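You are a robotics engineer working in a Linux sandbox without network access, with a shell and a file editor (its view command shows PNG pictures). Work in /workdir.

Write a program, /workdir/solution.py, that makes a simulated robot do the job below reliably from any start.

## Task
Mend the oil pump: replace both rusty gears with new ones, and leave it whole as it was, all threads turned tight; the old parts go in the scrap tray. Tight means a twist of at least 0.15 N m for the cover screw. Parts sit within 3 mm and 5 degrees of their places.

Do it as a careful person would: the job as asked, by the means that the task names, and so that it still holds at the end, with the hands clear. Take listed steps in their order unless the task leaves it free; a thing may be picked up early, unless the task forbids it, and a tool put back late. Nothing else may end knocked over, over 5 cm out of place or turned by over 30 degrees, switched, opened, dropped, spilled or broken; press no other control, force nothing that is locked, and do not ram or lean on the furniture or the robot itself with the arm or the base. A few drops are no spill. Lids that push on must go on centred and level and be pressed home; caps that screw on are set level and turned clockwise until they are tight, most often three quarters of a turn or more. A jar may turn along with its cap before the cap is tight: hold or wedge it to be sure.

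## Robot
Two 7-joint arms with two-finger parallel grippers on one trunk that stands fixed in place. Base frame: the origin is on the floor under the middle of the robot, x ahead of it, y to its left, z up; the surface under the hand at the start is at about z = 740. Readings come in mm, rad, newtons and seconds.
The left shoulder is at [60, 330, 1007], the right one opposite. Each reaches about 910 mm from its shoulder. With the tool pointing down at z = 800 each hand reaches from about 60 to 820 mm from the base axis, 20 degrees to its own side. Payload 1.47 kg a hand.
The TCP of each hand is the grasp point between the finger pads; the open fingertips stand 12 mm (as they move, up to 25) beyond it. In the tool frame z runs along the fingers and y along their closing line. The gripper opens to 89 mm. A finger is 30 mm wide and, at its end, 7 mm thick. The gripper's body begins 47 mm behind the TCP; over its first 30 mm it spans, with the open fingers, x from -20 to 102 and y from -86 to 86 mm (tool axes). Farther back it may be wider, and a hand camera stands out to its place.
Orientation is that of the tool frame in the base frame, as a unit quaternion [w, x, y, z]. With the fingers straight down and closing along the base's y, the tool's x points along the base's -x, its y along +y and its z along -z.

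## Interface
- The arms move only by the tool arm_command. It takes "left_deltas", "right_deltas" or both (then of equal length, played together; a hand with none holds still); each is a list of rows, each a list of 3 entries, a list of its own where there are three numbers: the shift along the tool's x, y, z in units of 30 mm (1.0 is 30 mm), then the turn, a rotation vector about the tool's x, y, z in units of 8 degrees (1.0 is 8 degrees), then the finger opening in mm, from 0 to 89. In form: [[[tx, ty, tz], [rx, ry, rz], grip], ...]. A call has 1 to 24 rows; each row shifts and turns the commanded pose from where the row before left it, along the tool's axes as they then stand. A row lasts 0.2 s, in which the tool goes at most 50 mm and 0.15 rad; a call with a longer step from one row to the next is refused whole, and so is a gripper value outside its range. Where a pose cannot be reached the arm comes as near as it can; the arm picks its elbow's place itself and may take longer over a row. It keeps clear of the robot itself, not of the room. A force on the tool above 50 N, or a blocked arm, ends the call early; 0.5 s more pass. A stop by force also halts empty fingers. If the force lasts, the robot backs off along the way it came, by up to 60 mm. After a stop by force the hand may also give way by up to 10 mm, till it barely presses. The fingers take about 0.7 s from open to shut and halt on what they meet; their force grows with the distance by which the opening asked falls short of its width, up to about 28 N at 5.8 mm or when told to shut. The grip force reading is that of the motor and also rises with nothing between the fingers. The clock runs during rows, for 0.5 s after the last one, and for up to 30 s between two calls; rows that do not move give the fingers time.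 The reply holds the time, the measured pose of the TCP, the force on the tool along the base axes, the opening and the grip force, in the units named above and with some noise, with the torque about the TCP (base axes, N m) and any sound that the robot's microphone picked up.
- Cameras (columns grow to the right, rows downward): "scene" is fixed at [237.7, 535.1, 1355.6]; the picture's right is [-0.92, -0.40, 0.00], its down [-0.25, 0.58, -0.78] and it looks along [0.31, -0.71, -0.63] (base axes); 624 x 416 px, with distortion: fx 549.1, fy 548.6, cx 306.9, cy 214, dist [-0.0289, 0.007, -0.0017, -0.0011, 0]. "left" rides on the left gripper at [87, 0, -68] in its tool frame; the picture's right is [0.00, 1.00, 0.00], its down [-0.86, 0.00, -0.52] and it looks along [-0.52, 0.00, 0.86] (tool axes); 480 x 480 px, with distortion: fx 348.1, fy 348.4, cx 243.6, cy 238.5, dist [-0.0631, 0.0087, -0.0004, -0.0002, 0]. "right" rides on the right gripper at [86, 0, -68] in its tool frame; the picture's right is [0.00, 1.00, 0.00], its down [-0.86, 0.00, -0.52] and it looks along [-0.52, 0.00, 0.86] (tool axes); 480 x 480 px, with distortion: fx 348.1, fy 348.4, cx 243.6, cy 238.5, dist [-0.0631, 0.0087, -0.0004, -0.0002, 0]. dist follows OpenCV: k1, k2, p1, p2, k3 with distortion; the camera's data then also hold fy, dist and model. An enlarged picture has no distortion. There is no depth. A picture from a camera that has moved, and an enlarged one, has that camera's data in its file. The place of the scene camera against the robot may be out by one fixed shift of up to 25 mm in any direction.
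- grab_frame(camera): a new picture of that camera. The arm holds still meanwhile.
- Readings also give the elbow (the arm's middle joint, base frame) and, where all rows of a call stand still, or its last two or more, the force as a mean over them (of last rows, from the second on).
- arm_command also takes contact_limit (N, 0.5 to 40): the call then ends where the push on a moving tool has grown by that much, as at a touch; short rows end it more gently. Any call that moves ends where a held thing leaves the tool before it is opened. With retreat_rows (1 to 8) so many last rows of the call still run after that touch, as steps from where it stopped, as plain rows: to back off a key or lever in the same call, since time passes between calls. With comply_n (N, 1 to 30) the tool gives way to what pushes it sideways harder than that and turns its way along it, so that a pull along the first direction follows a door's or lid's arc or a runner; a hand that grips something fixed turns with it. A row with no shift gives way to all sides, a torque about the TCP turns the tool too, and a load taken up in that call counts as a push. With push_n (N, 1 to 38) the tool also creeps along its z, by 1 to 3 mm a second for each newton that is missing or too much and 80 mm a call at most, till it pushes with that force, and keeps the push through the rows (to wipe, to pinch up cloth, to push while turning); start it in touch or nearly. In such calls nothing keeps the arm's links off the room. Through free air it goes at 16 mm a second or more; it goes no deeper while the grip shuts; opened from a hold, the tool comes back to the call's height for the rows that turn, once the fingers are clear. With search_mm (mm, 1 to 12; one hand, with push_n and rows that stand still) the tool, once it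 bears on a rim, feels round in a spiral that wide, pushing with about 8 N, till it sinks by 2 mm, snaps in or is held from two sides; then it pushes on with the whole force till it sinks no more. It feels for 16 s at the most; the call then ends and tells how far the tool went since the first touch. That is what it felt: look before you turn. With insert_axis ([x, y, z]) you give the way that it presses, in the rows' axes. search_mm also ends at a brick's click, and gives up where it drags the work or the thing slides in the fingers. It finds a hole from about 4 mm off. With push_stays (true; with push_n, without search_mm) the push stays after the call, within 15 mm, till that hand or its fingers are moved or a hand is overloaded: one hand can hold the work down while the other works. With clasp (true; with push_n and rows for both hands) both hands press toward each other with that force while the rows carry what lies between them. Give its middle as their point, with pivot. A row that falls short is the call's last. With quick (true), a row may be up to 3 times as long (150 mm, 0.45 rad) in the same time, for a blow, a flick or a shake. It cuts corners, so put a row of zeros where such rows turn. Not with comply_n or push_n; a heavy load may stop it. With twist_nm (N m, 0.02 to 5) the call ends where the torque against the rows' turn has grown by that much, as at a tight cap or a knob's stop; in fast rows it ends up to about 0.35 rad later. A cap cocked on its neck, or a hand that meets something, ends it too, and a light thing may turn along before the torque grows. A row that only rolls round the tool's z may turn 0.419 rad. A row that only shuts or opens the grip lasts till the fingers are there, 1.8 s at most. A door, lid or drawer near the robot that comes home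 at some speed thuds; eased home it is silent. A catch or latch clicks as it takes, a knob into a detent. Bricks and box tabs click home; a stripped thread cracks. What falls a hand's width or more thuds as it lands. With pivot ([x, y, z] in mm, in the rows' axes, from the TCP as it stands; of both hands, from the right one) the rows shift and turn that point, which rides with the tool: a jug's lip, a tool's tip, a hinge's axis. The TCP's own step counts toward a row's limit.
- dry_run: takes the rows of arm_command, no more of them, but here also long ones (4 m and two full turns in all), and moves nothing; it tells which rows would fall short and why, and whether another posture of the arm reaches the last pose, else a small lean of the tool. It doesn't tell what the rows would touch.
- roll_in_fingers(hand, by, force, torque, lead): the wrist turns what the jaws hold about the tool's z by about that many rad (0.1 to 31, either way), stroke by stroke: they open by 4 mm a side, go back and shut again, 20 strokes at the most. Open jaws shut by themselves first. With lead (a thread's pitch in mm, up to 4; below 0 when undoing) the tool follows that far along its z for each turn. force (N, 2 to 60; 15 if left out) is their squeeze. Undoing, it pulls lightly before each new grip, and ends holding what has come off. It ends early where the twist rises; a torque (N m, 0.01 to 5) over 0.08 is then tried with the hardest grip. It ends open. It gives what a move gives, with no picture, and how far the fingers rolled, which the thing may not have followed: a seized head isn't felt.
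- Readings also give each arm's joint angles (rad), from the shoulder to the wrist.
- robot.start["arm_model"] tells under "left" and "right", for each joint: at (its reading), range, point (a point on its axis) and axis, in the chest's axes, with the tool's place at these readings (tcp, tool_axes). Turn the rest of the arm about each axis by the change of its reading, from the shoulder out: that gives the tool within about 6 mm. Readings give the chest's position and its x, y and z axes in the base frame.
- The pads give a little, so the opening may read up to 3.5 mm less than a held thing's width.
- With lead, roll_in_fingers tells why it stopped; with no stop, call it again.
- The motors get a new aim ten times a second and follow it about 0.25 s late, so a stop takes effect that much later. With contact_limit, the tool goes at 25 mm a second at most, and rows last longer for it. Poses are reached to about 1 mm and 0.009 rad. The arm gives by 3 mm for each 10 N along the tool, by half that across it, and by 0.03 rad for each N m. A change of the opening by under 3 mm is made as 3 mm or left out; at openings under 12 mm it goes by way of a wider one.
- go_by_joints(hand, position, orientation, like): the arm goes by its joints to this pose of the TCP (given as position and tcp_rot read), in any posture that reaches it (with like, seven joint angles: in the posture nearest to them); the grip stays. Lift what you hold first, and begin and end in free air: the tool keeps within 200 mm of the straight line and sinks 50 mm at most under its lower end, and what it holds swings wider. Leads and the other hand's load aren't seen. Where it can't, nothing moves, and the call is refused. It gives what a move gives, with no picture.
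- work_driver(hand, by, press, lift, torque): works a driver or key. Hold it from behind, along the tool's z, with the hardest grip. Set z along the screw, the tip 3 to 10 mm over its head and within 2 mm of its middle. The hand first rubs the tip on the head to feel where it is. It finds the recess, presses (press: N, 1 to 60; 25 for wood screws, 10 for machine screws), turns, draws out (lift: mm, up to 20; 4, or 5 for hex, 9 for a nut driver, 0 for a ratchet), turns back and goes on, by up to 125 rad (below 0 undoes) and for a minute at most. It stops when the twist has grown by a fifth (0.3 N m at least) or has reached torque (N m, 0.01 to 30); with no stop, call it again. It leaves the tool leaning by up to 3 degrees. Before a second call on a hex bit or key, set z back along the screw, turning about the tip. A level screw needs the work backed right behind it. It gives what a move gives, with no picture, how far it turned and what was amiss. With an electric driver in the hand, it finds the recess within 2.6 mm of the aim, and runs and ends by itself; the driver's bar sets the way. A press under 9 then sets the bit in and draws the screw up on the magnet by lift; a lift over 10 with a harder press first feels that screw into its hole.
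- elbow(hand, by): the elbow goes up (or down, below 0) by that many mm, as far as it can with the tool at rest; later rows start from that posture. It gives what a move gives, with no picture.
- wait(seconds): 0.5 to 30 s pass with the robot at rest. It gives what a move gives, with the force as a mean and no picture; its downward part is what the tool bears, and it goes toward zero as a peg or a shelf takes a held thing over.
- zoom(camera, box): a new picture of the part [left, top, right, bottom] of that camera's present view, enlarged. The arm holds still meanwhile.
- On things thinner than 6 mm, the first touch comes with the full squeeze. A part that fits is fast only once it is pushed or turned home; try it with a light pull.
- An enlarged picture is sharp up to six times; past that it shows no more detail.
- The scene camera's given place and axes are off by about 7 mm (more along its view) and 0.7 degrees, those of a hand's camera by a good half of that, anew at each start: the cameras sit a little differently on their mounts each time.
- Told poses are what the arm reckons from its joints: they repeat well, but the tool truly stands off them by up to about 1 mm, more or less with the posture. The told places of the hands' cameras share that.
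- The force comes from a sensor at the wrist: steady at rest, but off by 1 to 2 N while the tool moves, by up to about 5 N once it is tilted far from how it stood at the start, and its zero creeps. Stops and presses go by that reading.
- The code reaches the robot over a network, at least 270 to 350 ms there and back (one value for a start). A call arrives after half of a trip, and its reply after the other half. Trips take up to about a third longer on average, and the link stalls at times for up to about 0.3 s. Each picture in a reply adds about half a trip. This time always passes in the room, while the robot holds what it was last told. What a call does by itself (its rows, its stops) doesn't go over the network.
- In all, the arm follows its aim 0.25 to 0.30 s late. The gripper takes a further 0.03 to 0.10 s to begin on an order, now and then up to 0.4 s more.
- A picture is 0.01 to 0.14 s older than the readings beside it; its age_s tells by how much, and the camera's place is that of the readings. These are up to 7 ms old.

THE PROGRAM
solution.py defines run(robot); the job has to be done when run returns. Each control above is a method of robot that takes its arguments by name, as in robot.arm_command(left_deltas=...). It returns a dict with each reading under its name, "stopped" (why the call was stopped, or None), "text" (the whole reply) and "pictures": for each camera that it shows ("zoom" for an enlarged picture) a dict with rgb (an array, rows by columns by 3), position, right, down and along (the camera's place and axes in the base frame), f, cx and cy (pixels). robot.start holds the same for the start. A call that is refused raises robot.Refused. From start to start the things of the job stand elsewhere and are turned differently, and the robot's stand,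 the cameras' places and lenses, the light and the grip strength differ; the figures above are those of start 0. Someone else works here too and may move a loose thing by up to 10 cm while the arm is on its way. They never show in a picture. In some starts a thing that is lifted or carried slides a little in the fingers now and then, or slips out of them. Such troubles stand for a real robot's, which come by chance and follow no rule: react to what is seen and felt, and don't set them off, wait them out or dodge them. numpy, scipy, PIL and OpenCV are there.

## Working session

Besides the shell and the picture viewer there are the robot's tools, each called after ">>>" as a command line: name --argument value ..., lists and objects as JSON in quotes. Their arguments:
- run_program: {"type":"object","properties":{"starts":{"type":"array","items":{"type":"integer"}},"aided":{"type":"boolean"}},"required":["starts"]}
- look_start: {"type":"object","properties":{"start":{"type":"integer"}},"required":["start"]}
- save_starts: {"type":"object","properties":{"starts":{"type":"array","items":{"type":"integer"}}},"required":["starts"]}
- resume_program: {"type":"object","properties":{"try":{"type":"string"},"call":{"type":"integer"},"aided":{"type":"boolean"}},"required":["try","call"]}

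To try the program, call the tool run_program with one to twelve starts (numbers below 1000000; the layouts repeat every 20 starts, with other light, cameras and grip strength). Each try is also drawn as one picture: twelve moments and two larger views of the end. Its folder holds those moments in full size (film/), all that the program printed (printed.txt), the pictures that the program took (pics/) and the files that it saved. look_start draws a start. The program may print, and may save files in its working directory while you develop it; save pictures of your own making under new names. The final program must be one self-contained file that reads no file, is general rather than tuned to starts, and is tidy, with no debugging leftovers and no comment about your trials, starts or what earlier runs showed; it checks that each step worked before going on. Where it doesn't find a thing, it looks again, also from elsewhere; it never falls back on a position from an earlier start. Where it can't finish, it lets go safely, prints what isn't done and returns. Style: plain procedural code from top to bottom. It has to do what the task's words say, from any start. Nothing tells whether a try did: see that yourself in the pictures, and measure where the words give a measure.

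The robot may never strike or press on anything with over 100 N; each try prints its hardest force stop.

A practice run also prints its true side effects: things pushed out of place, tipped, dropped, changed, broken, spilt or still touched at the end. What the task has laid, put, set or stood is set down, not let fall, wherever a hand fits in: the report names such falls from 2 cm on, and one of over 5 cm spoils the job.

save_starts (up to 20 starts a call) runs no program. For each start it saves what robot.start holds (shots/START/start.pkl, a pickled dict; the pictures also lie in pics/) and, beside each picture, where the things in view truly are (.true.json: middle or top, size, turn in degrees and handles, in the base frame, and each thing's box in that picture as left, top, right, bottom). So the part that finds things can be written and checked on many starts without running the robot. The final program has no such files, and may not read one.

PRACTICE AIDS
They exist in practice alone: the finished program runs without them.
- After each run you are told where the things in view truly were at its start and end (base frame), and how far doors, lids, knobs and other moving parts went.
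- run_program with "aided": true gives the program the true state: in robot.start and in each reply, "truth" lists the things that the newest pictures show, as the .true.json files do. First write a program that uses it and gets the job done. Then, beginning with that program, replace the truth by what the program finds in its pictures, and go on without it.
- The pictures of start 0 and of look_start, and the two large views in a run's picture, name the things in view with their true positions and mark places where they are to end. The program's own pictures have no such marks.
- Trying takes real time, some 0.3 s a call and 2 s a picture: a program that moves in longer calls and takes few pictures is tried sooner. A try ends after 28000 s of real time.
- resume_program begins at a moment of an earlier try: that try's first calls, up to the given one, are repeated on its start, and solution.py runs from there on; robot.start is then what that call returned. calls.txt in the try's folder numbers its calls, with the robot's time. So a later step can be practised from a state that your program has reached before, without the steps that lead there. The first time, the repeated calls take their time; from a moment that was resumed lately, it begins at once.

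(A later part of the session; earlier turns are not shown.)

>>> run_program --starts '[108,109,110,111,112,113,114,115,116,117,118,119]' --aided true

```text
start 108: the program ran to its end; ended at 818 s after 333 calls; force stops 0; side effects: none; picture: runs/040_start108/film.png
truly, at the start (base frame, mm): new gear middle [688.0, -145.0, 764.0], turned -126.0 degrees; new gear middle [539.0, -268.0, 764.0], turned 143.0 degrees; wear plate middle [600.0, -20.0, 799.0], turned -90.0 degrees; pump cover middle [600.0, -20.0, 817.0], turned -90.0 degrees; cover screw middle [600.0, 24.0, 806.0], turned -90.0 degrees; cover screw middle [600.0, -64.0, 806.0], turned -90.0 degrees; scrap tray top [558.0, 162.0, 744.0], turned -79.0 degrees; hex key middle [438.0, -142.0, 788.0], turned -65.0 degrees; scrap tray middle [558.0, 162.0, 755.0], turned -79.0 degrees; key block middle [438.0, -142.0, 760.0], turned -65.0 degrees; rod flange nut middle [490.0, 410.0, 746.0], turned -73.0 degrees; copper bearing shell middle [578.0, 390.0, 760.0], turned 180.0 degrees; gear block middle [611.0, -249.0, 755.0], turned -94.0 degrees; silver bearing shell middle [622.0, 390.0, 760.0], turned 180.0 degrees; shell board middle [600.0, 425.0, 751.0], turned -180.0 degrees; rod flange nut middle [490.0, 470.0, 746.0], turned -90.0 degrees
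truly, at the end (base frame, mm): wear plate middle [600.0, -20.0, 799.0], turned -90.0 degrees; pump cover middle [600.0, -20.0, 817.0], turned -91.0 degrees; cover screw middle [600.0, 24.0, 806.0], turned 8.0 degrees; cover screw middle [600.0, -64.0, 806.0], turned 130.0 degrees; rusty gear middle [545.0, 135.0, 768.0], turned -90.0 degrees; rusty gear middle [571.0, 189.0, 768.0], turned -72.0 degrees; scrap tray top [558.0, 162.0, 744.0], turned -79.0 degrees; rod flange nut middle [490.0, 410.0, 746.0], turned -73.0 degrees; hex key middle [439.0, -144.0, 788.0], turned -65.0 degrees; rod flange nut middle [490.0, 470.0, 746.0], turned -90.0 degrees; copper bearing shell middle [578.0, 390.0, 760.0], turned 180.0 degrees; key block middle [438.0, -144.0, 760.0], turned -65.0 degrees
The pump is mended.

start 109: the program ran to its end; ended at 1017 s after 447 calls; force stops 0; side effects: none; picture: runs/040_start109/film.png
truly, at the start (base frame, mm): new gear middle [697.0, 48.0, 764.0], turned 51.0 degrees; new gear middle [683.0, -62.0, 764.0], turned -125.0 degrees; wear plate middle [600.0, 30.0, 799.0], turned -90.0 degrees; pump cover middle [600.0, 30.0, 817.0], turned -90.0 degrees; cover screw middle [600.0, 74.0, 806.0], turned -90.0 degrees; cover screw middle [600.0, -14.0, 806.0], turned -90.0 degrees; scrap tray top [524.0, 257.0, 744.0], turned -100.0 degrees; hex key middle [418.0, -149.0, 788.0], turned -118.0 degrees; key block middle [418.0, -149.0, 760.0], turned -118.0 degrees; gear block middle [590.0, -145.0, 755.0], turned -90.0 degrees; scrap tray middle [524.0, 257.0, 755.0], turned -100.0 degrees; rod flange nut middle [490.0, 460.0, 746.0], turned -73.0 degrees; copper bearing shell middle [578.0, 440.0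, 760.0], turned 180.0 degrees
truly, at the end (base frame, mm): new gear middle [600.0, 15.0, 788.0], turned 35.0 degrees; new gear middle [600.0, 45.0, 788.0], turned -126.0 degrees; wear plate middle [600.0, 30.0, 799.0], turned -90.0 degrees; pump cover middle [600.0, 29.0, 817.0], turned -90.0 degrees; cover screw middle [600.0, 74.0, 806.0], turned 70.0 degrees; cover screw middle [600.0, -14.0, 806.0], turned 70.0 degrees; rusty gear middle [511.0, 283.0, 768.0], turned -59.0 degrees; rusty gear middle [538.0, 231.0, 768.0], turned -42.0 degrees; scrap tray top [524.0, 257.0, 744.0], turned -100.0 degrees; hex key middle [419.0, -148.0, 788.0], turned -118.0 degrees; rod flange nut middle [490.0, 460.0, 746.0], turned -73.0 degrees; rod flange nut middle [490.0, 520.0, 746.0], turned -90.0 degrees; key block middle [420.0, -148.0, 760.0], turned -118.0 degrees; scrap tray middle [524.0, 257.0, 755.0], turned -100.0 degrees; copper bearing shell middle [578.0, 440.0, 760.0], turned 180.0 degrees
Setback: the plate is no longer where it was.
The pump is mended.

start 110: the program ran to its end; ended at 888 s after 353 calls; force stops 0; side effects: none; picture: runs/040_start110/film.png
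truly, at the start (base frame, mm): new gear middle [629.0, -396.0, 764.0], turned -104.0 degrees; new gear middle [700.0, -294.0, 764.0], turned -23.0 degrees; wear plate middle [600.0, -120.0, 799.0], turned -90.0 degrees; pump cover middle [600.0, -120.0, 817.0], turned -90.0 degrees; cover screw middle [600.0, -76.0, 806.0], turned -90.0 degrees; cover screw middle [600.0, -164.0, 806.0], turned -90.0 degrees; scrap tray top [679.0, 31.0, 744.0], turned -84.0 degrees; hex key middle [443.0, -379.0, 788.0], turned -114.0 degrees; key block middle [443.0, -379.0, 760.0], turned -114.0 degrees; gear block middle [590.0, -295.0, 755.0], turned -90.0 degrees; rod flange nut middle [490.0, 310.0, 746.0], turned -73.0 degrees
truly, at the end (base frame, mm): wear plate middle [600.0, -120.0, 799.0], turned -90.0 degrees; pump cover middle [600.0, -119.0, 817.0], turned -90.0 degrees; cover screw middle [600.0, -76.0, 806.0], turned 63.0 degrees; cover screw middle [600.0, -164.0, 806.0], turned -173.0 degrees; rusty gear middle [664.0, 5.0, 768.0], turned 33.0 degrees; scrap tray top [679.0, 31.0, 744.0], turned -84.0 degrees; hex key middle [444.0, -380.0, 788.0], turned -114.0 degrees; key block middle [444.0, -380.0, 760.0], turned -114.0 degrees; rod flange nut middle [490.0, 310.0, 746.0], turned -73.0 degrees
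The pump is mended.

start 111: the program ran to its end; ended at 1046 s after 456 calls; force stops 0; side effects: none; picture: runs/040_start111/film.png
truly, at the start (base frame, mm): new gear middle [757.0, 0.0, 764.0], turned -151.0 degrees; new gear middle [538.0, -23.0, 758.0], turned 146.0 degrees; wear plate middle [650.0, 30.0, 799.0], turned -90.0 degrees; pump cover middle [650.0, 30.0, 817.0], turned -90.0 degrees; cover screw middle [650.0, 74.0, 806.0], turned -90.0 degrees; cover screw middle [650.0, -14.0, 806.0], turned -90.0 degrees; scrap tray top [724.0, 236.0, 744.0], turned -93.0 degrees; hex key middle [511.0, -151.0, 788.0], turned -118.0 degrees; key block middle [511.0, -151.0, 760.0], turned -118.0 degrees
truly, at the end (base frame, mm): wear plate middle [650.0, 30.0, 799.0], turned -90.0 degrees; pump cover middle [650.0, 29.0, 817.0], turned -90.0 degrees; cover screw middle [650.0, 74.0, 806.0], turned 60.0 degrees; cover screw middle [650.0, -14.0, 806.0], turned -168.0 degrees; rusty gear middle [708.0, 261.0, 768.0], turned -59.0 degrees; rusty gear middle [741.0, 210.0, 768.0], turned -72.0 degrees; scrap tray top [724.0, 236.0, 744.0], turned -93.0 degrees; rod flange nut middle [540.0, 460.0, 746.0], turned -73.0 degrees; hex key middle [513.0, -150.0, 788.0], turned -117.0 degrees; rod flange nut middle [540.0, 520.0, 746.0], turned -90.0 degrees
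The pump is mended.

start 112: the program ran to its end; ended at 815 s after 337 calls; force stops 0; side effects: none; picture: runs/040_start112/film.png
truly, at the start (base frame, mm): new gear middle [584.0, 78.0, 764.0], turned 119.0 degrees; new gear middle [579.0, 9.0, 764.0], turned -105.0 degrees; wear plate middle [500.0, 80.0, 799.0], turned -90.0 degrees; pump cover middle [500.0, 80.0, 817.0], turned -90.0 degrees; cover screw middle [500.0, 124.0, 806.0], turned -90.0 degrees; cover screw middle [500.0, 36.0, 806.0], turned -90.0 degrees; scrap tray top [575.0, 230.0, 744.0], turned -82.0 degrees; hex key middle [353.0, -40.0, 788.0], turned -128.0 degrees; key block middle [353.0, -40.0, 760.0], turned -128.0 degrees; gear block middle [490.0, -95.0, 755.0], turned -90.0 degrees; scrap tray middle [575.0, 230.0, 755.0], turned -82.0 degrees
truly, at the end (base frame, mm): wear plate middle [500.0, 80.0, 799.0], turned -89.0 degrees; pump cover middle [499.0, 80.0, 817.0], turned -90.0 degrees; cover screw middle [500.0, 36.0, 806.0], turned 136.0 degrees; rusty gear middle [589.0, 257.0, 768.0], turned -60.0 degrees; rusty gear middle [561.0, 203.0, 768.0], turned -73.0 degrees; scrap tray top [575.0, 230.0, 744.0], turned -82.0 degrees; rod flange nut middle [390.0, 510.0, 746.0], turned -73.0 degrees; silver bearing shell middle [522.0, 490.0, 760.0], turned 180.0 degrees; shell board middle [500.0, 525.0, 751.0], turned -180.0 degrees
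The pump is mended.

start 113: the program ran to its end; ended at 904 s after 388 calls; force stops 0; side effects: none; picture: runs/040_start113/film.png
truly, at the start (base frame, mm): new gear middle [702.0, -276.0, 764.0], turned -156.0 degrees; new gear middle [482.0, -95.0, 758.0], turned 37.0 degrees; wear plate middle [600.0, -70.0, 799.0], turned -90.0 degrees; pump cover middle [600.0, -70.0, 817.0], turned -90.0 degrees; cover screw middle [600.0, -26.0, 806.0], turned -90.0 degrees; cover screw middle [600.0, -114.0, 806.0], turned -90.0 degrees; scrap tray top [533.0, 115.0, 744.0], turned -104.0 degrees; hex key middle [413.0, -312.0, 788.0], turned -89.0 degrees; scrap tray middle [533.0, 115.0, 755.0], turned -104.0 degrees; key block middle [413.0, -312.0, 760.0], turned -89.0 degrees; gear block middle [590.0, -245.0, 755.0], turned -90.0 degrees; copper bearing shell middle [578.0, 340.0, 760.0], turned 180.0 degrees; rod flange nut middle [490.0, 360.0, 746.0], turned -73.0 degrees; silver bearing shell middle [622.0, 340.0, 760.0], turned 180.0 degrees; shell board middle [600.0, 375.0, 751.0], turned -180.0 degrees; leaflet middle [841.0, 45.0, 873.0], turned -79.0 degrees
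truly, at the end (base frame, mm): new gear middle [600.0, -55.0, 788.0], turned -163.0 degrees; new gear middle [600.0, -85.0, 788.0], turned -72.0 degrees; wear plate middle [600.0, -70.0, 799.0], turned -90.0 degrees; pump cover middle [601.0, -70.0, 817.0], turned -90.0 degrees; cover screw middle [600.0, -26.0, 806.0], turned 8.0 degrees; cover screw middle [600.0, -114.0, 806.0], turned 142.0 degrees; rusty gear middle [521.0, 142.0, 768.0], turned -59.0 degrees; rusty gear middle [544.0, 87.0, 768.0], turned -41.0 degrees; scrap tray top [533.0, 115.0, 744.0], turned -104.0 degrees; hex key middle [413.0, -313.0, 788.0], turned -89.0 degrees; key block middle [414.0, -313.0, 760.0], turned -89.0 degrees; rod flange nut middle [490.0, 420.0, 746.0], turned -90.0 degrees; rod flange nut middle [490.0, 360.0, 746.0], turned -73.0 degrees; copper bearing shell middle [578.0, 340.0, 760.0], turned 180.0 degrees
The pump is mended.

start 114: the program ran to its end; ended at 1070 s after 453 calls; force stops 0; side effects: none; picture: runs/040_start114/film.png
truly, at the start (base frame, mm): new gear middle [415.0, 70.0, 764.0], turned 180.0 degrees; new gear middle [604.0, -122.0, 764.0], turned 124.0 degrees; wear plate middle [500.0, 80.0, 799.0], turned -90.0 degrees; pump cover middle [500.0, 80.0, 817.0], turned -90.0 degrees; cover screw middle [500.0, 124.0, 806.0], turned -90.0 degrees; cover screw middle [500.0, 36.0, 806.0], turned -90.0 degrees; scrap tray top [415.0, 251.0, 744.0], turned 33.0 degrees; hex key middle [316.0, -71.0, 788.0], turned -103.0 degrees; copper bearing shell middle [478.0, 490.0, 760.0], turned 180.0 degrees; silver bearing shell middle [522.0, 490.0, 760.0], turned 180.0 degrees; key block middle [316.0, -71.0,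 760.0], turned -103.0 degrees; shell board middle [500.0, 525.0, 751.0], turned -180.0 degrees; rod flange nut middle [390.0, 510.0, 746.0], turned -73.0 degrees; short wrist pin middle [500.0, 565.0, 757.0], turned -90.0 degrees; gear block middle [490.0, -95.0, 755.0], turned -90.0 degrees; scrap tray middle [415.0, 251.0, 755.0], turned 33.0 degrees
truly, at the end (base frame, mm): wear plate middle [500.0, 80.0, 799.0], turned -90.0 degrees; pump cover middle [500.0, 79.0, 817.0], turned -90.0 degrees; cover screw middle [500.0, 124.0, 806.0], turned 12.0 degrees; cover screw middle [500.0, 36.0, 806.0], turned 72.0 degrees; rusty gear middle [427.0, 279.0, 768.0], turned -60.0 degrees; rusty gear middle [404.0, 223.0, 768.0], turned -72.0 degrees; scrap tray top [415.0, 251.0, 744.0], turned 33.0 degrees; rod flange nut middle [390.0, 510.0, 746.0], turned -73.0 degrees; scrap tray middle [415.0, 251.0, 755.0], turned 33.0 degrees; copper bearing shell middle [478.0, 490.0, 760.0], turned 180.0 degrees; rod flange nut middle [390.0, 570.0, 746.0], turned -90.0 degrees; silver bearing shell middle [522.0, 490.0, 760.0], turned 180.0 degrees; shell board middle [500.0, 525.0, 751.0], turned -180.0 degrees; short wrist pin middle [500.0, 565.0, 757.0], turned -90.0 degrees; hex key middle [318.0, -68.0, 788.0], turned -103.0 degrees
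Setback: the plate has left the fingers.
Setback: the new gear 1 is no longer where it was.
The pump is mended.

start 115: the program ran to its end; ended at 1085 s after 467 calls; force stops 0; side effects: none; picture: runs/040_start115/film.png
truly, at the start (base frame, mm): new gear middle [747.0, -223.0, 764.0], turned 90.0 degrees; new gear middle [742.0, -100.0, 758.0], turned 99.0 degrees; wear plate middle [650.0, 30.0, 799.0], turned -90.0 degrees; pump cover middle [650.0, 30.0, 817.0], turned -90.0 degrees; cover screw middle [650.0, 74.0, 806.0], turned -90.0 degrees; cover screw middle [650.0, -14.0, 806.0], turned -90.0 degrees; scrap tray top [698.0, 214.0, 744.0], turned -61.0 degrees; hex key middle [503.0, -83.0, 788.0], turned -93.0 degrees; key block middle [503.0, -83.0, 760.0], turned -93.0 degrees; rod flange nut middle [540.0, 460.0, 746.0], turned -73.0 degrees; scrap tray middle [698.0, 214.0, 755.0], turned -61.0 degrees; copper bearing shell middle [628.0, 440.0, 760.0], turned 180.0 degrees; gear block middle [660.0, -125.0, 755.0], turned -84.0 degrees; rod flange nut middle [540.0, 520.0, 746.0], turned -90.0 degrees
truly, at the end (base frame, mm): wear plate middle [650.0, 30.0, 799.0], turned -90.0 degrees; pump cover middle [650.0, 30.0, 817.0], turned -90.0 degrees; cover screw middle [650.0, 74.0, 806.0], turned 69.0 degrees; cover screw middle [650.0, -14.0, 806.0], turned 104.0 degrees; rusty gear middle [701.0, 245.0, 768.0], turned -60.0 degrees; rusty gear middle [694.0, 184.0, 768.0], turned -72.0 degrees; scrap tray top [698.0, 214.0, 744.0], turned -61.0 degrees; rod flange nut middle [540.0, 460.0, 746.0], turned -73.0 degrees
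The pump is mended.

start 116: the program ran to its end; ended at 926 s after 396 calls; force stops 0; side effects: none; picture: runs/040_start116/film.png
truly, at the start (base frame, mm): new gear middle [419.0, -161.0, 764.0], turned 3.0 degrees; new gear middle [655.0, -297.0, 764.0], turned 159.0 degrees; wear plate middle [500.0, -70.0, 799.0], turned -90.0 degrees; pump cover middle [500.0, -70.0, 817.0], turned -90.0 degrees; cover screw middle [500.0, -26.0, 806.0], turned -90.0 degrees; cover screw middle [500.0, -114.0, 806.0], turned -90.0 degrees; scrap tray top [491.0, 88.0, 744.0], turned -117.0 degrees; hex key middle [310.0, -149.0, 788.0], turned -76.0 degrees; key block middle [310.0, -149.0, 760.0], turned -76.0 degrees; scrap tray middle [491.0, 88.0, 755.0], turned -117.0 degrees; copper bearing shell middle [478.0, 340.0, 760.0], turned 180.0 degrees; rod flange nut middle [390.0, 360.0, 746.0], turned -73.0 degrees; gear block middle [561.0, -258.0, 755.0], turned -64.0 degrees; silver bearing shell middle [522.0, 340.0, 760.0], turned 180.0 degrees
truly, at the end (base frame, mm): new gear middle [500.0, -85.0, 788.0], turned -72.0 degrees; wear plate middle [500.0, -70.0, 799.0], turned -89.0 degrees; pump cover middle [500.0, -70.0, 817.0], turned -90.0 degrees; cover screw middle [500.0, -26.0, 806.0], turned -170.0 degrees; cover screw middle [500.0, -114.0, 806.0], turned -120.0 degrees; scrap tray top [491.0, 88.0, 744.0], turned -117.0 degrees; hex key middle [311.0, -148.0, 788.0], turned -76.0 degrees; copper bearing shell middle [478.0, 340.0, 760.0], turned 180.0 degrees; shell board middle [500.0, 375.0, 751.0], turned -180.0 degrees; silver bearing shell middle [522.0, 340.0, 760.0], turned 180.0 degrees; key block middle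 [311.0, -148.0, 760.0], turned -76.0 degrees
The pump is mended.

start 117: the program ran to its end; ended at 935 s after 412 calls; force stops 0; side effects: none; picture: runs/040_start117/film.png
truly, at the start (base frame, mm): new gear middle [496.0, -327.0, 764.0], turned -110.0 degrees; new gear middle [419.0, -121.0, 764.0], turned -47.0 degrees; wear plate middle [500.0, -70.0, 799.0], turned -90.0 degrees; pump cover middle [500.0, -70.0, 817.0], turned -90.0 degrees; cover screw middle [500.0, -26.0, 806.0], turned -90.0 degrees; cover screw middle [500.0, -114.0, 806.0], turned -90.0 degrees; scrap tray top [443.0, 136.0, 744.0], turned -118.0 degrees; scrap tray middle [443.0, 136.0, 755.0], turned -118.0 degrees; hex key middle [317.0, -305.0, 788.0], turned -91.0 degrees; gear block middle [490.0, -245.0, 755.0], turned -90.0 degrees; key block middle [317.0, -305.0, 760.0], turned -91.0 degrees; copper bearing shell middle [478.0, 340.0, 760.0], turned 180.0 degrees; silver bearing shell middle [522.0, 340.0, 760.0], turned 180.0 degrees; rod flange nut middle [390.0, 360.0, 746.0], turned -73.0 degrees; shell board middle [500.0, 375.0, 751.0], turned -180.0 degrees; short wrist pin middle [500.0, 415.0, 757.0], turned -90.0 degrees
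truly, at the end (base frame, mm): new gear middle [500.0, -55.0, 788.0], turned -126.0 degrees; new gear middle [500.0, -85.0, 788.0], turned -1.0 degrees; wear plate middle [500.0, -70.0, 799.0], turned -90.0 degrees; pump cover middle [500.0, -69.0, 817.0], turned -90.0 degrees; cover screw middle [500.0, -26.0, 806.0], turned 4.0 degrees; cover screw middle [500.0, -114.0, 806.0], turned 67.0 degrees; rusty gear middle [440.0, 168.0, 768.0], turned -57.0 degrees; rusty gear middle [448.0, 106.0, 768.0], turned -42.0 degrees; scrap tray top [443.0, 136.0, 744.0], turned -118.0 degrees; hex key middle [318.0, -309.0, 788.0], turned -92.0 degrees; key block middle [318.0, -309.0, 760.0], turned -91.0 degrees; rod flange nut middle [390.0, 420.0, 746.0], turned -90.0 degrees; rod flange nut middle [390.0, 360.0, 746.0], turned -73.0 degrees; copper bearing shell middle [478.0, 340.0, 760.0], turned 180.0 degrees; short wrist pin middle [500.0, 415.0, 757.0], turned -90.0 degrees; shell board middle [500.0, 375.0, 751.0], turned -180.0 degrees
Setback: the plate has left the fingers.
The pump is mended.

start 118: the program ran to its end; ended at 1319 s after 592 calls; force stops 0; side effects: none; picture: runs/040_start118/film.png
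truly, at the start (base frame, mm): new gear middle [511.0, -178.0, 761.0], turned 10.0 degrees; new gear middle [471.0, -348.0, 758.0], turned 152.0 degrees; wear plate middle [550.0, -70.0, 799.0], turned -90.0 degrees; pump cover middle [550.0, -70.0, 817.0], turned -90.0 degrees; cover screw middle [550.0, -26.0, 806.0], turned -90.0 degrees; cover screw middle [550.0, -114.0, 806.0], turned -90.0 degrees; scrap tray top [486.0, 70.0, 744.0], turned -75.0 degrees; hex key middle [367.0, -283.0, 788.0], turned -79.0 degrees; key block middle [367.0, -283.0, 760.0], turned -79.0 degrees; scrap tray middle [486.0, 70.0, 755.0], turned -75.0 degrees; gear block middle [534.0, -264.0, 755.0], turned -117.0 degrees
truly, at the end (base frame, mm): new gear middle [550.0, -85.0, 788.0], turned 109.0 degrees; wear plate middle [550.0, -70.0, 799.0], turned -90.0 degrees; pump cover middle [550.0, -70.0, 817.0], turned -90.0 degrees; cover screw middle [550.0, -26.0, 806.0], turned 65.0 degrees; cover screw middle [550.0, -114.0, 806.0], turned 95.0 degrees; scrap tray top [486.0, 70.0, 744.0], turned -75.0 degrees; hex key middle [368.0, -279.0, 788.0], turned -79.0 degrees; key block middle [368.0, -279.0, 760.0], turned -79.0 degrees; rod flange nut middle [440.0, 420.0, 746.0], turned -90.0 degrees; rod flange nut middle [440.0, 360.0, 746.0], turned -73.0 degrees; copper bearing shell middle [528.0, 340.0, 760.0], turned 180.0 degrees; short wrist pin middle [550.0, 415.0, 757.0], turned -90.0 degrees; shell board middle [550.0, 375.0, 751.0], turned -180.0 degrees; gear block middle [534.0, -264.0, 755.0], turned -116.0 degrees; new piston middle [550.0, 550.0, 779.0], turned -180.0 degrees; silver bearing shell middle [572.0, 340.0, 760.0], turned 180.0 degrees
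Setback: the new gear 2 is no longer where it was.
Setback: the new gear 2 has left the fingers.
The pump is mended.

start 119: the program ran to its end; ended at 809 s after 327 calls; force stops 0; side effects: none; picture: runs/040_start119/film.png
truly, at the start (base frame, mm): new gear middle [682.0, -100.0, 764.0], turned -131.0 degrees; new gear middle [501.0, -11.0, 764.0], turned -162.0 degrees; wear plate middle [600.0, -20.0, 799.0], turned -90.0 degrees; pump cover middle [600.0, -20.0, 817.0], turned -90.0 degrees; cover screw middle [600.0, 24.0, 806.0], turned -90.0 degrees; cover screw middle [600.0, -64.0, 806.0], turned -90.0 degrees; scrap tray top [620.0, 202.0, 744.0], turned -102.0 degrees; hex key middle [458.0, -203.0, 788.0], turned -82.0 degrees; key block middle [458.0, -203.0, 760.0], turned -82.0 degrees; gear block middle [590.0, -195.0, 755.0], turned -90.0 degrees; scrap tray middle [620.0, 202.0, 755.0], turned -102.0 degrees; rod flange nut middle [490.0, 410.0, 746.0], turned -73.0 degrees; copper bearing shell middle [578.0, 390.0, 760.0], turned 180.0 degrees; silver bearing shell middle [622.0, 390.0, 760.0], turned 180.0 degrees; rod flange nut middle [490.0, 470.0, 746.0], turned -90.0 degrees; shell board middle [600.0, 425.0, 751.0], turned -180.0 degrees
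truly, at the end (base frame, mm): wear plate middle [600.0, -20.0, 799.0], turned -91.0 degrees; pump cover middle [600.0, -20.0, 817.0], turned -90.0 degrees; cover screw middle [600.0, 24.0, 806.0], turned 5.0 degrees; cover screw middle [600.0, -64.0, 806.0], turned 67.0 degrees; rusty gear middle [608.0, 230.0, 768.0], turned -60.0 degrees; rusty gear middle [633.0, 174.0, 768.0], turned -43.0 degrees; scrap tray top [620.0, 202.0, 744.0], turned -102.0 degrees; hex key middle [457.0, -204.0, 788.0], turned -82.0 degrees; rod flange nut middle [490.0, 410.0, 746.0], turned -73.0 degrees; rod flange nut middle [490.0, 470.0, 746.0], turned -90.0 degrees; key block middle [457.0, -204.0, 760.0], turned -82.0 degrees; copper bearing shell middle [578.0, 390.0, 760.0], turned 180.0 degrees
The pump is mended.
```

```bash
cd /workdir; python3 dev/sm.py 040 | cut -c1-700
```

```text
## 040_start108 ['The pump is mended.']  817.9 #333 END real 1925
  
  bites 36 missed 0; takes 10; snug ['True T 0.30', 'True T 0.36'] rises ['0.1', '7.7', '-0.3', '7.4', '6.8', '-0.8', '7.8', '0.3']
## 040_start109 ['The pump is mended.'] 1017.1 #447 END real 2248
  s9 hold KEY 0.79 [0.4, 0.1, 2.9, -0.3, 0.1, 0.1]; s9 hold KEY 0.79 [-0.0, 0.0, 2.2, -0.2, -0.2, 0.0]; s10 hold KEY 0.70 [0.1, -0.0, 6.0, 0.1, -0.5, -0.0]; s10 hold KEY 0.66 [0.1, 0.2, 2.8, -0.5, 0.2, -0.0]; s10 hold KEY 0.66 [0.2, 0.1, 4.1, -0.3, 0.5, -0.0]; s10 hold KEY 0.68 [-0.0, -0.0, 5.2, 0.1, 0.0, -0.0]; s16 hold GEAR 0.39 [-1.1, -0.0, 1.1, 0.1, -1.1, -3.3]; s19 low measure_loose plate PLATE 0.33; s19 Setback: the plate is no longer where it was.; s22 hold KEY 0.68 [-0.1, -0.1, 5.3, 0.3, -0.0, 0.0]
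  bites 37 missed 7; takes 12; snug ['True T 0.35', 'True T 0.41'] rises ['-0.0', '2.6', '3.3', '6.6', '6.8', '-0.0', '3.2', '4.8', '7.0', '7.5', '6.5', '5.7', '-1.0', '6.7', '-0.9']
## 040_start110 ['The pump is mended.']  887.6 #353 END real 1959
  
  bites 37 missed 0; takes 11; snug ['True T 0.37', 'True T 0.38'] rises ['0.0', '8.2', '-0.4', '7.4', '7.5', '-0.1', '7.9', '0.3']
## 040_start111 ['The pump is mended.'] 1046.2 #456 END real 2280
  s9 press key x4; s9 hold KEY 0.84 [0.0, 0.1, 4.2, -0.2, 0.4, -0.1]; s10 hold KEY 0.72 [-0.5, -0.0, 5.4, -0.0, 1.6, -0.0]; s23 hold KEY 0.78 [0.0, 0.0, 3.8, -0.0, 0.0, 0.2]; s23 hold KEY 0.79 [0.0, -0.0, 5.7, 0.2, 0.2, -0.1]; s23 hold KEY 0.76 [0.1, 0.0, 2.8, -0.1, 0.1, 0.0]; s24 hold KEY 0.84 [0.1, -0.0, 7.1, 0.0, 0.0, 0.0]
  bites 37 missed 5; takes 14; snug ['True T 0.38', 'True T 0.35'] rises ['-0.0', '0.7', '7.3', '-0.4', '1.3', '7.7', '6.6', '-0.9', '6.9', '4.4', '3.6', '1.0', '-0.6']
## 040_start112 ['The pump is mended.']  815.1 #337 END real 1946
  
  bites 36 missed 0; takes 10; snug ['True T 0.36', 'True T 0.30'] rises ['-0.0', '7.0', '-0.1', '8.1', '6.9', '-0.6', '7.0', '-0.5']
## 040_start113 ['The pump is mended.']  903.7 #388 END real 2032
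  
  bites 36 missed 1; takes 13; snug ['True T 0.39', 'True T 0.33'] rises ['0.2', '7.1', '-0.2', '4.7', '6.9', '7.1', '-0.5', '7.6', '0.0']
## 040_start114 ['The pump is mended.'] 1070.2 #453 END real 2461
  s9 hold KEY 0.83 [-0.3, 0.1, -3.0, -0.2, 0.3, -0.1]; s10 hold KEY 0.69 [-0.0, -0.1, 3.2, -0.0, 0.4, -0.2]; s13  422.2 #172 STOP stopped in row 1 (left hand): the held thing left the tool; the commanded pose is now the measured one; s13 Setback: the plate has left the fingers.; s17 low measure_loose new gear 1 GEAR 0.04; s17 Setback: the new gear 1 is no longer where it was.; s18 press new gear 2 x4; s22 press key x4; s22 hold KEY 0.77 [0.3, -0.0, 5.2, 0.1, 0.9, -0.0]; s22 hold KEY 0.77 [-0.1, 0.0, 5.3, -0.1, 0.3, 0.1]; s23 hold KEY 0.83 [-0.5, -0.0, 6.2, 0.1, -0.0, 0.1]
  bites 36 missed 3; takes 13; snug ['True T 0.35', 'True T 0.35'] rises ['0.2', '7.2', '-0.0', '7.9', '6.4', '4.1', '2.4', '-0.9', '6.8', '5.2', '-0.6']
## 040_start115 ['The pump is mended.'] 1084.7 #467 END real 2386
  s9 hold KEY 0.85 [0.2, 0.1, 5.2, -0.2, 0.4, -0.0]; s22 hold KEY 0.74 [0.2, -0.1, 5.3, 0.4, 0.1, -0.0]; s22 press key x4; s22 hold KEY 0.76 [-0.3, 0.1, 4.4, -0.1, 0.5, 0.0]; s23 hold KEY 0.79 [0.1, 0.0, 2.6, 0.0, 0.0, 0.1]; s23 hold KEY 0.80 [-0.1, -0.0, 4.3, 0.2, -0.3, -0.0]
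  bites 37 missed 6; takes 15; snug ['True T 0.30', 'True T 0.32'] rises ['0.0', '0.9', '7.9', '-0.2', '5.8', '7.6', '6.7', '5.8', '4.2', '-0.8', '6.8', '3.6', '1.9', '-0.5']
## 040_start116 ['The pump is mended.']  925.5 #396 END real 2144
  s9 hold KEY 0.71 [1.0, 0.1, 3.8, -0.1, 1.0, -0.1]; s10 hold KEY 0.81 [0.1, 0.1, 4.2, -0.2, 2.0, 0.0]; s10 hold KEY 0.72 [-0.6, -0.0, 6.0, 0.0, 0.9, -0.0]; s10 hold KEY 0.83 [-0.2, 0.4, 2.3, 0.2, 0.2, 0.4]; s10 hold KEY 0.84 [-0.0, 0.1, 4.8, -0.3, -0.1, 0.0]; s16 hold GEAR 0.37 [-0.5, 0.2, 0.8, -0.2, -1.4, 1.2]; s22 hold KEY 0.80 [0.2, 0.0, 4.6, -0.1, 0.7, 0.0]; s22 hold KEY 0.81 [-0.0, 0.0, 2.8, -0.1, -0.2, -0.0]; s23 hold KEY 0.89 [-0.1, -0.0, 2.8, 0.1, 0.0, 0.2]
  bites 38 missed 6; takes 11; snug ['True T 0.32', 'True T 0.38'] rises ['-0.3', '7.3', '-0.5', '0.3', '1.0', '1.8', '7.6', '7.7', '2.6', '0.4', '0.2', '7.6', '1.6', '0.0']
## 040_start117 ['The pump is mended.']  935.0 #412 END real 2099
  s9 hold KEY 0.79 [0.0, 0.1, 4.0, -0.3, 0.2, 0.1]; s10 hold KEY 0.82 [-0.0, 0.0, 3.0, -0.0, 0.5, -0.0]; s11 press key x4; s16 hold GEAR 0.39 [-0.4, -0.0, 0.6, 0.2, -1.4, 3.3]; s19  531.0 #244 SOUND heard: thud; s19  531.0 #244 STOP stopped in row 5 (right hand): the held thing left the tool; the commanded pose is now the measured one; s19 Setback: the plate has left the fingers.; s22 press key x4; s22 hold KEY 0.81 [-0.4, -0.0, 5.3, 0.1, -0.1, -0.0]; s23 hold KEY 0.87 [-0.0, -0.0, 5.0, 0.2, 0.5, 0.1]; s23 hold KEY 0.88 [-0.0, 0.0, 2.7, -0.2, 0.2, -0.0]; s24 hold KEY 0.73 [-0.0, 0.0, 3.3, -0.0, 0.2, 0.0]
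  bites 36 missed 6; takes 12; snug ['True T 0.40', 'True T 0.36'] rises ['0.3', '1.0', '7.3', '-0.1', '5.8', '7.7', '7.1', '4.7', '2.1', '-0.2', '8.3', '6.6', '5.0', '0.8']
## 040_start118 ['The pump is mended.'] 1319.0 #592 END real 2853
  s9 hold KEY 0.83 [-0.3, -0.1, 2.3, 0.2, -0.7, 0.1]; s16 hold GEAR 0.41 [-4.4, 0.1, 4.6, 0.1, -4.2, -3.8]; s18 low measure_loose new gear 2 GEAR 0.13; s18 Setback: the new gear 2 is no longer where it was.; s18  699.6 #329 STOP stopped in row 4 (right hand): the held thing left the tool; the commanded pose is now the measured one; s18 Setback: the new gear 2 has left the fingers.; s22 hold KEY 0.84 [0.2, -0.2, 3.9, 0.5, 0.2, 0.0]; s22 hold KEY 0.85 [-0.1, 0.0, 4.5, 0.0, -0.2, 0.0]; s23 hold KEY 0.94 [-0.1, -0.0, 3.5, 0.1, -0.2, 0.1]; s23 hold KEY 0.94 [0.3, 0.0, 5.6, -0.1, -0.3, -0.0]; s23 hold KEY 0.90 [0.0, -0.0, 2.9, 0.4, 0.2, 0.0]
  bites 36 missed 7; takes 20; snug ['True T 0.32', 'True T 0.34'] rises ['0.1', '1.6', '6.8', '-0.2', '7.5', '7.5', '2.2', '1.4', '0.8', '-0.0', '7.8', '6.8', '4.4', '1.2', '0.3']
## 040_start119 ['The pump is mended.']  808.7 #327 END real 1810
  s16 hold GEAR 0.35 [-0.6, 0.0, 1.1, 0.1, -1.8, -1.5]
  bites 36 missed 0; takes 10; snug ['True T 0.39', 'True T 0.42'] rises ['0.2', '7.0', '-0.1', '6.8', '7.4', '-0.1', '7.8', '0.2']
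```

View /workdir/runs/040_start118/film.png

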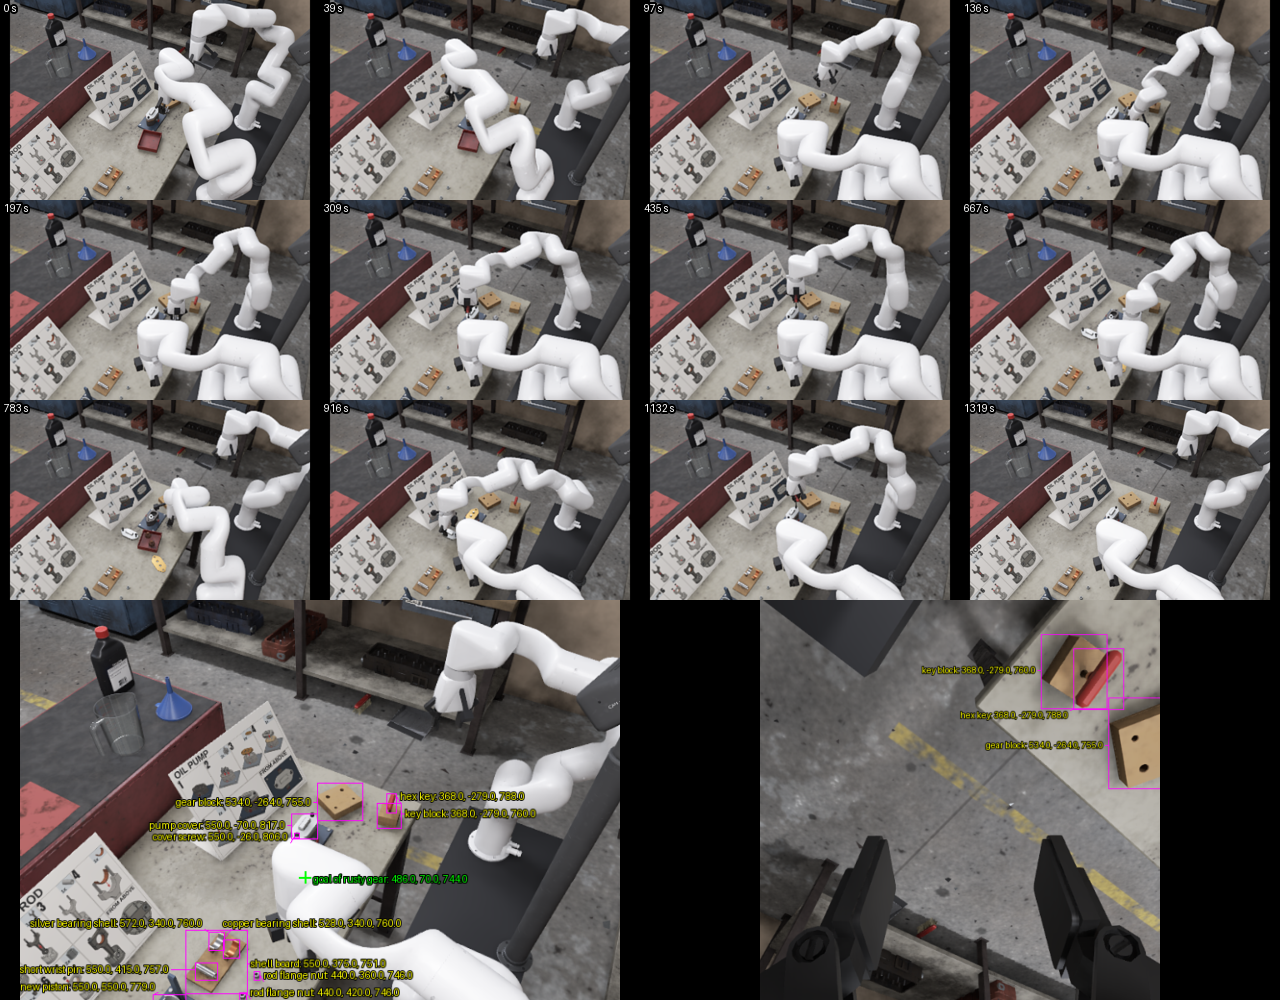

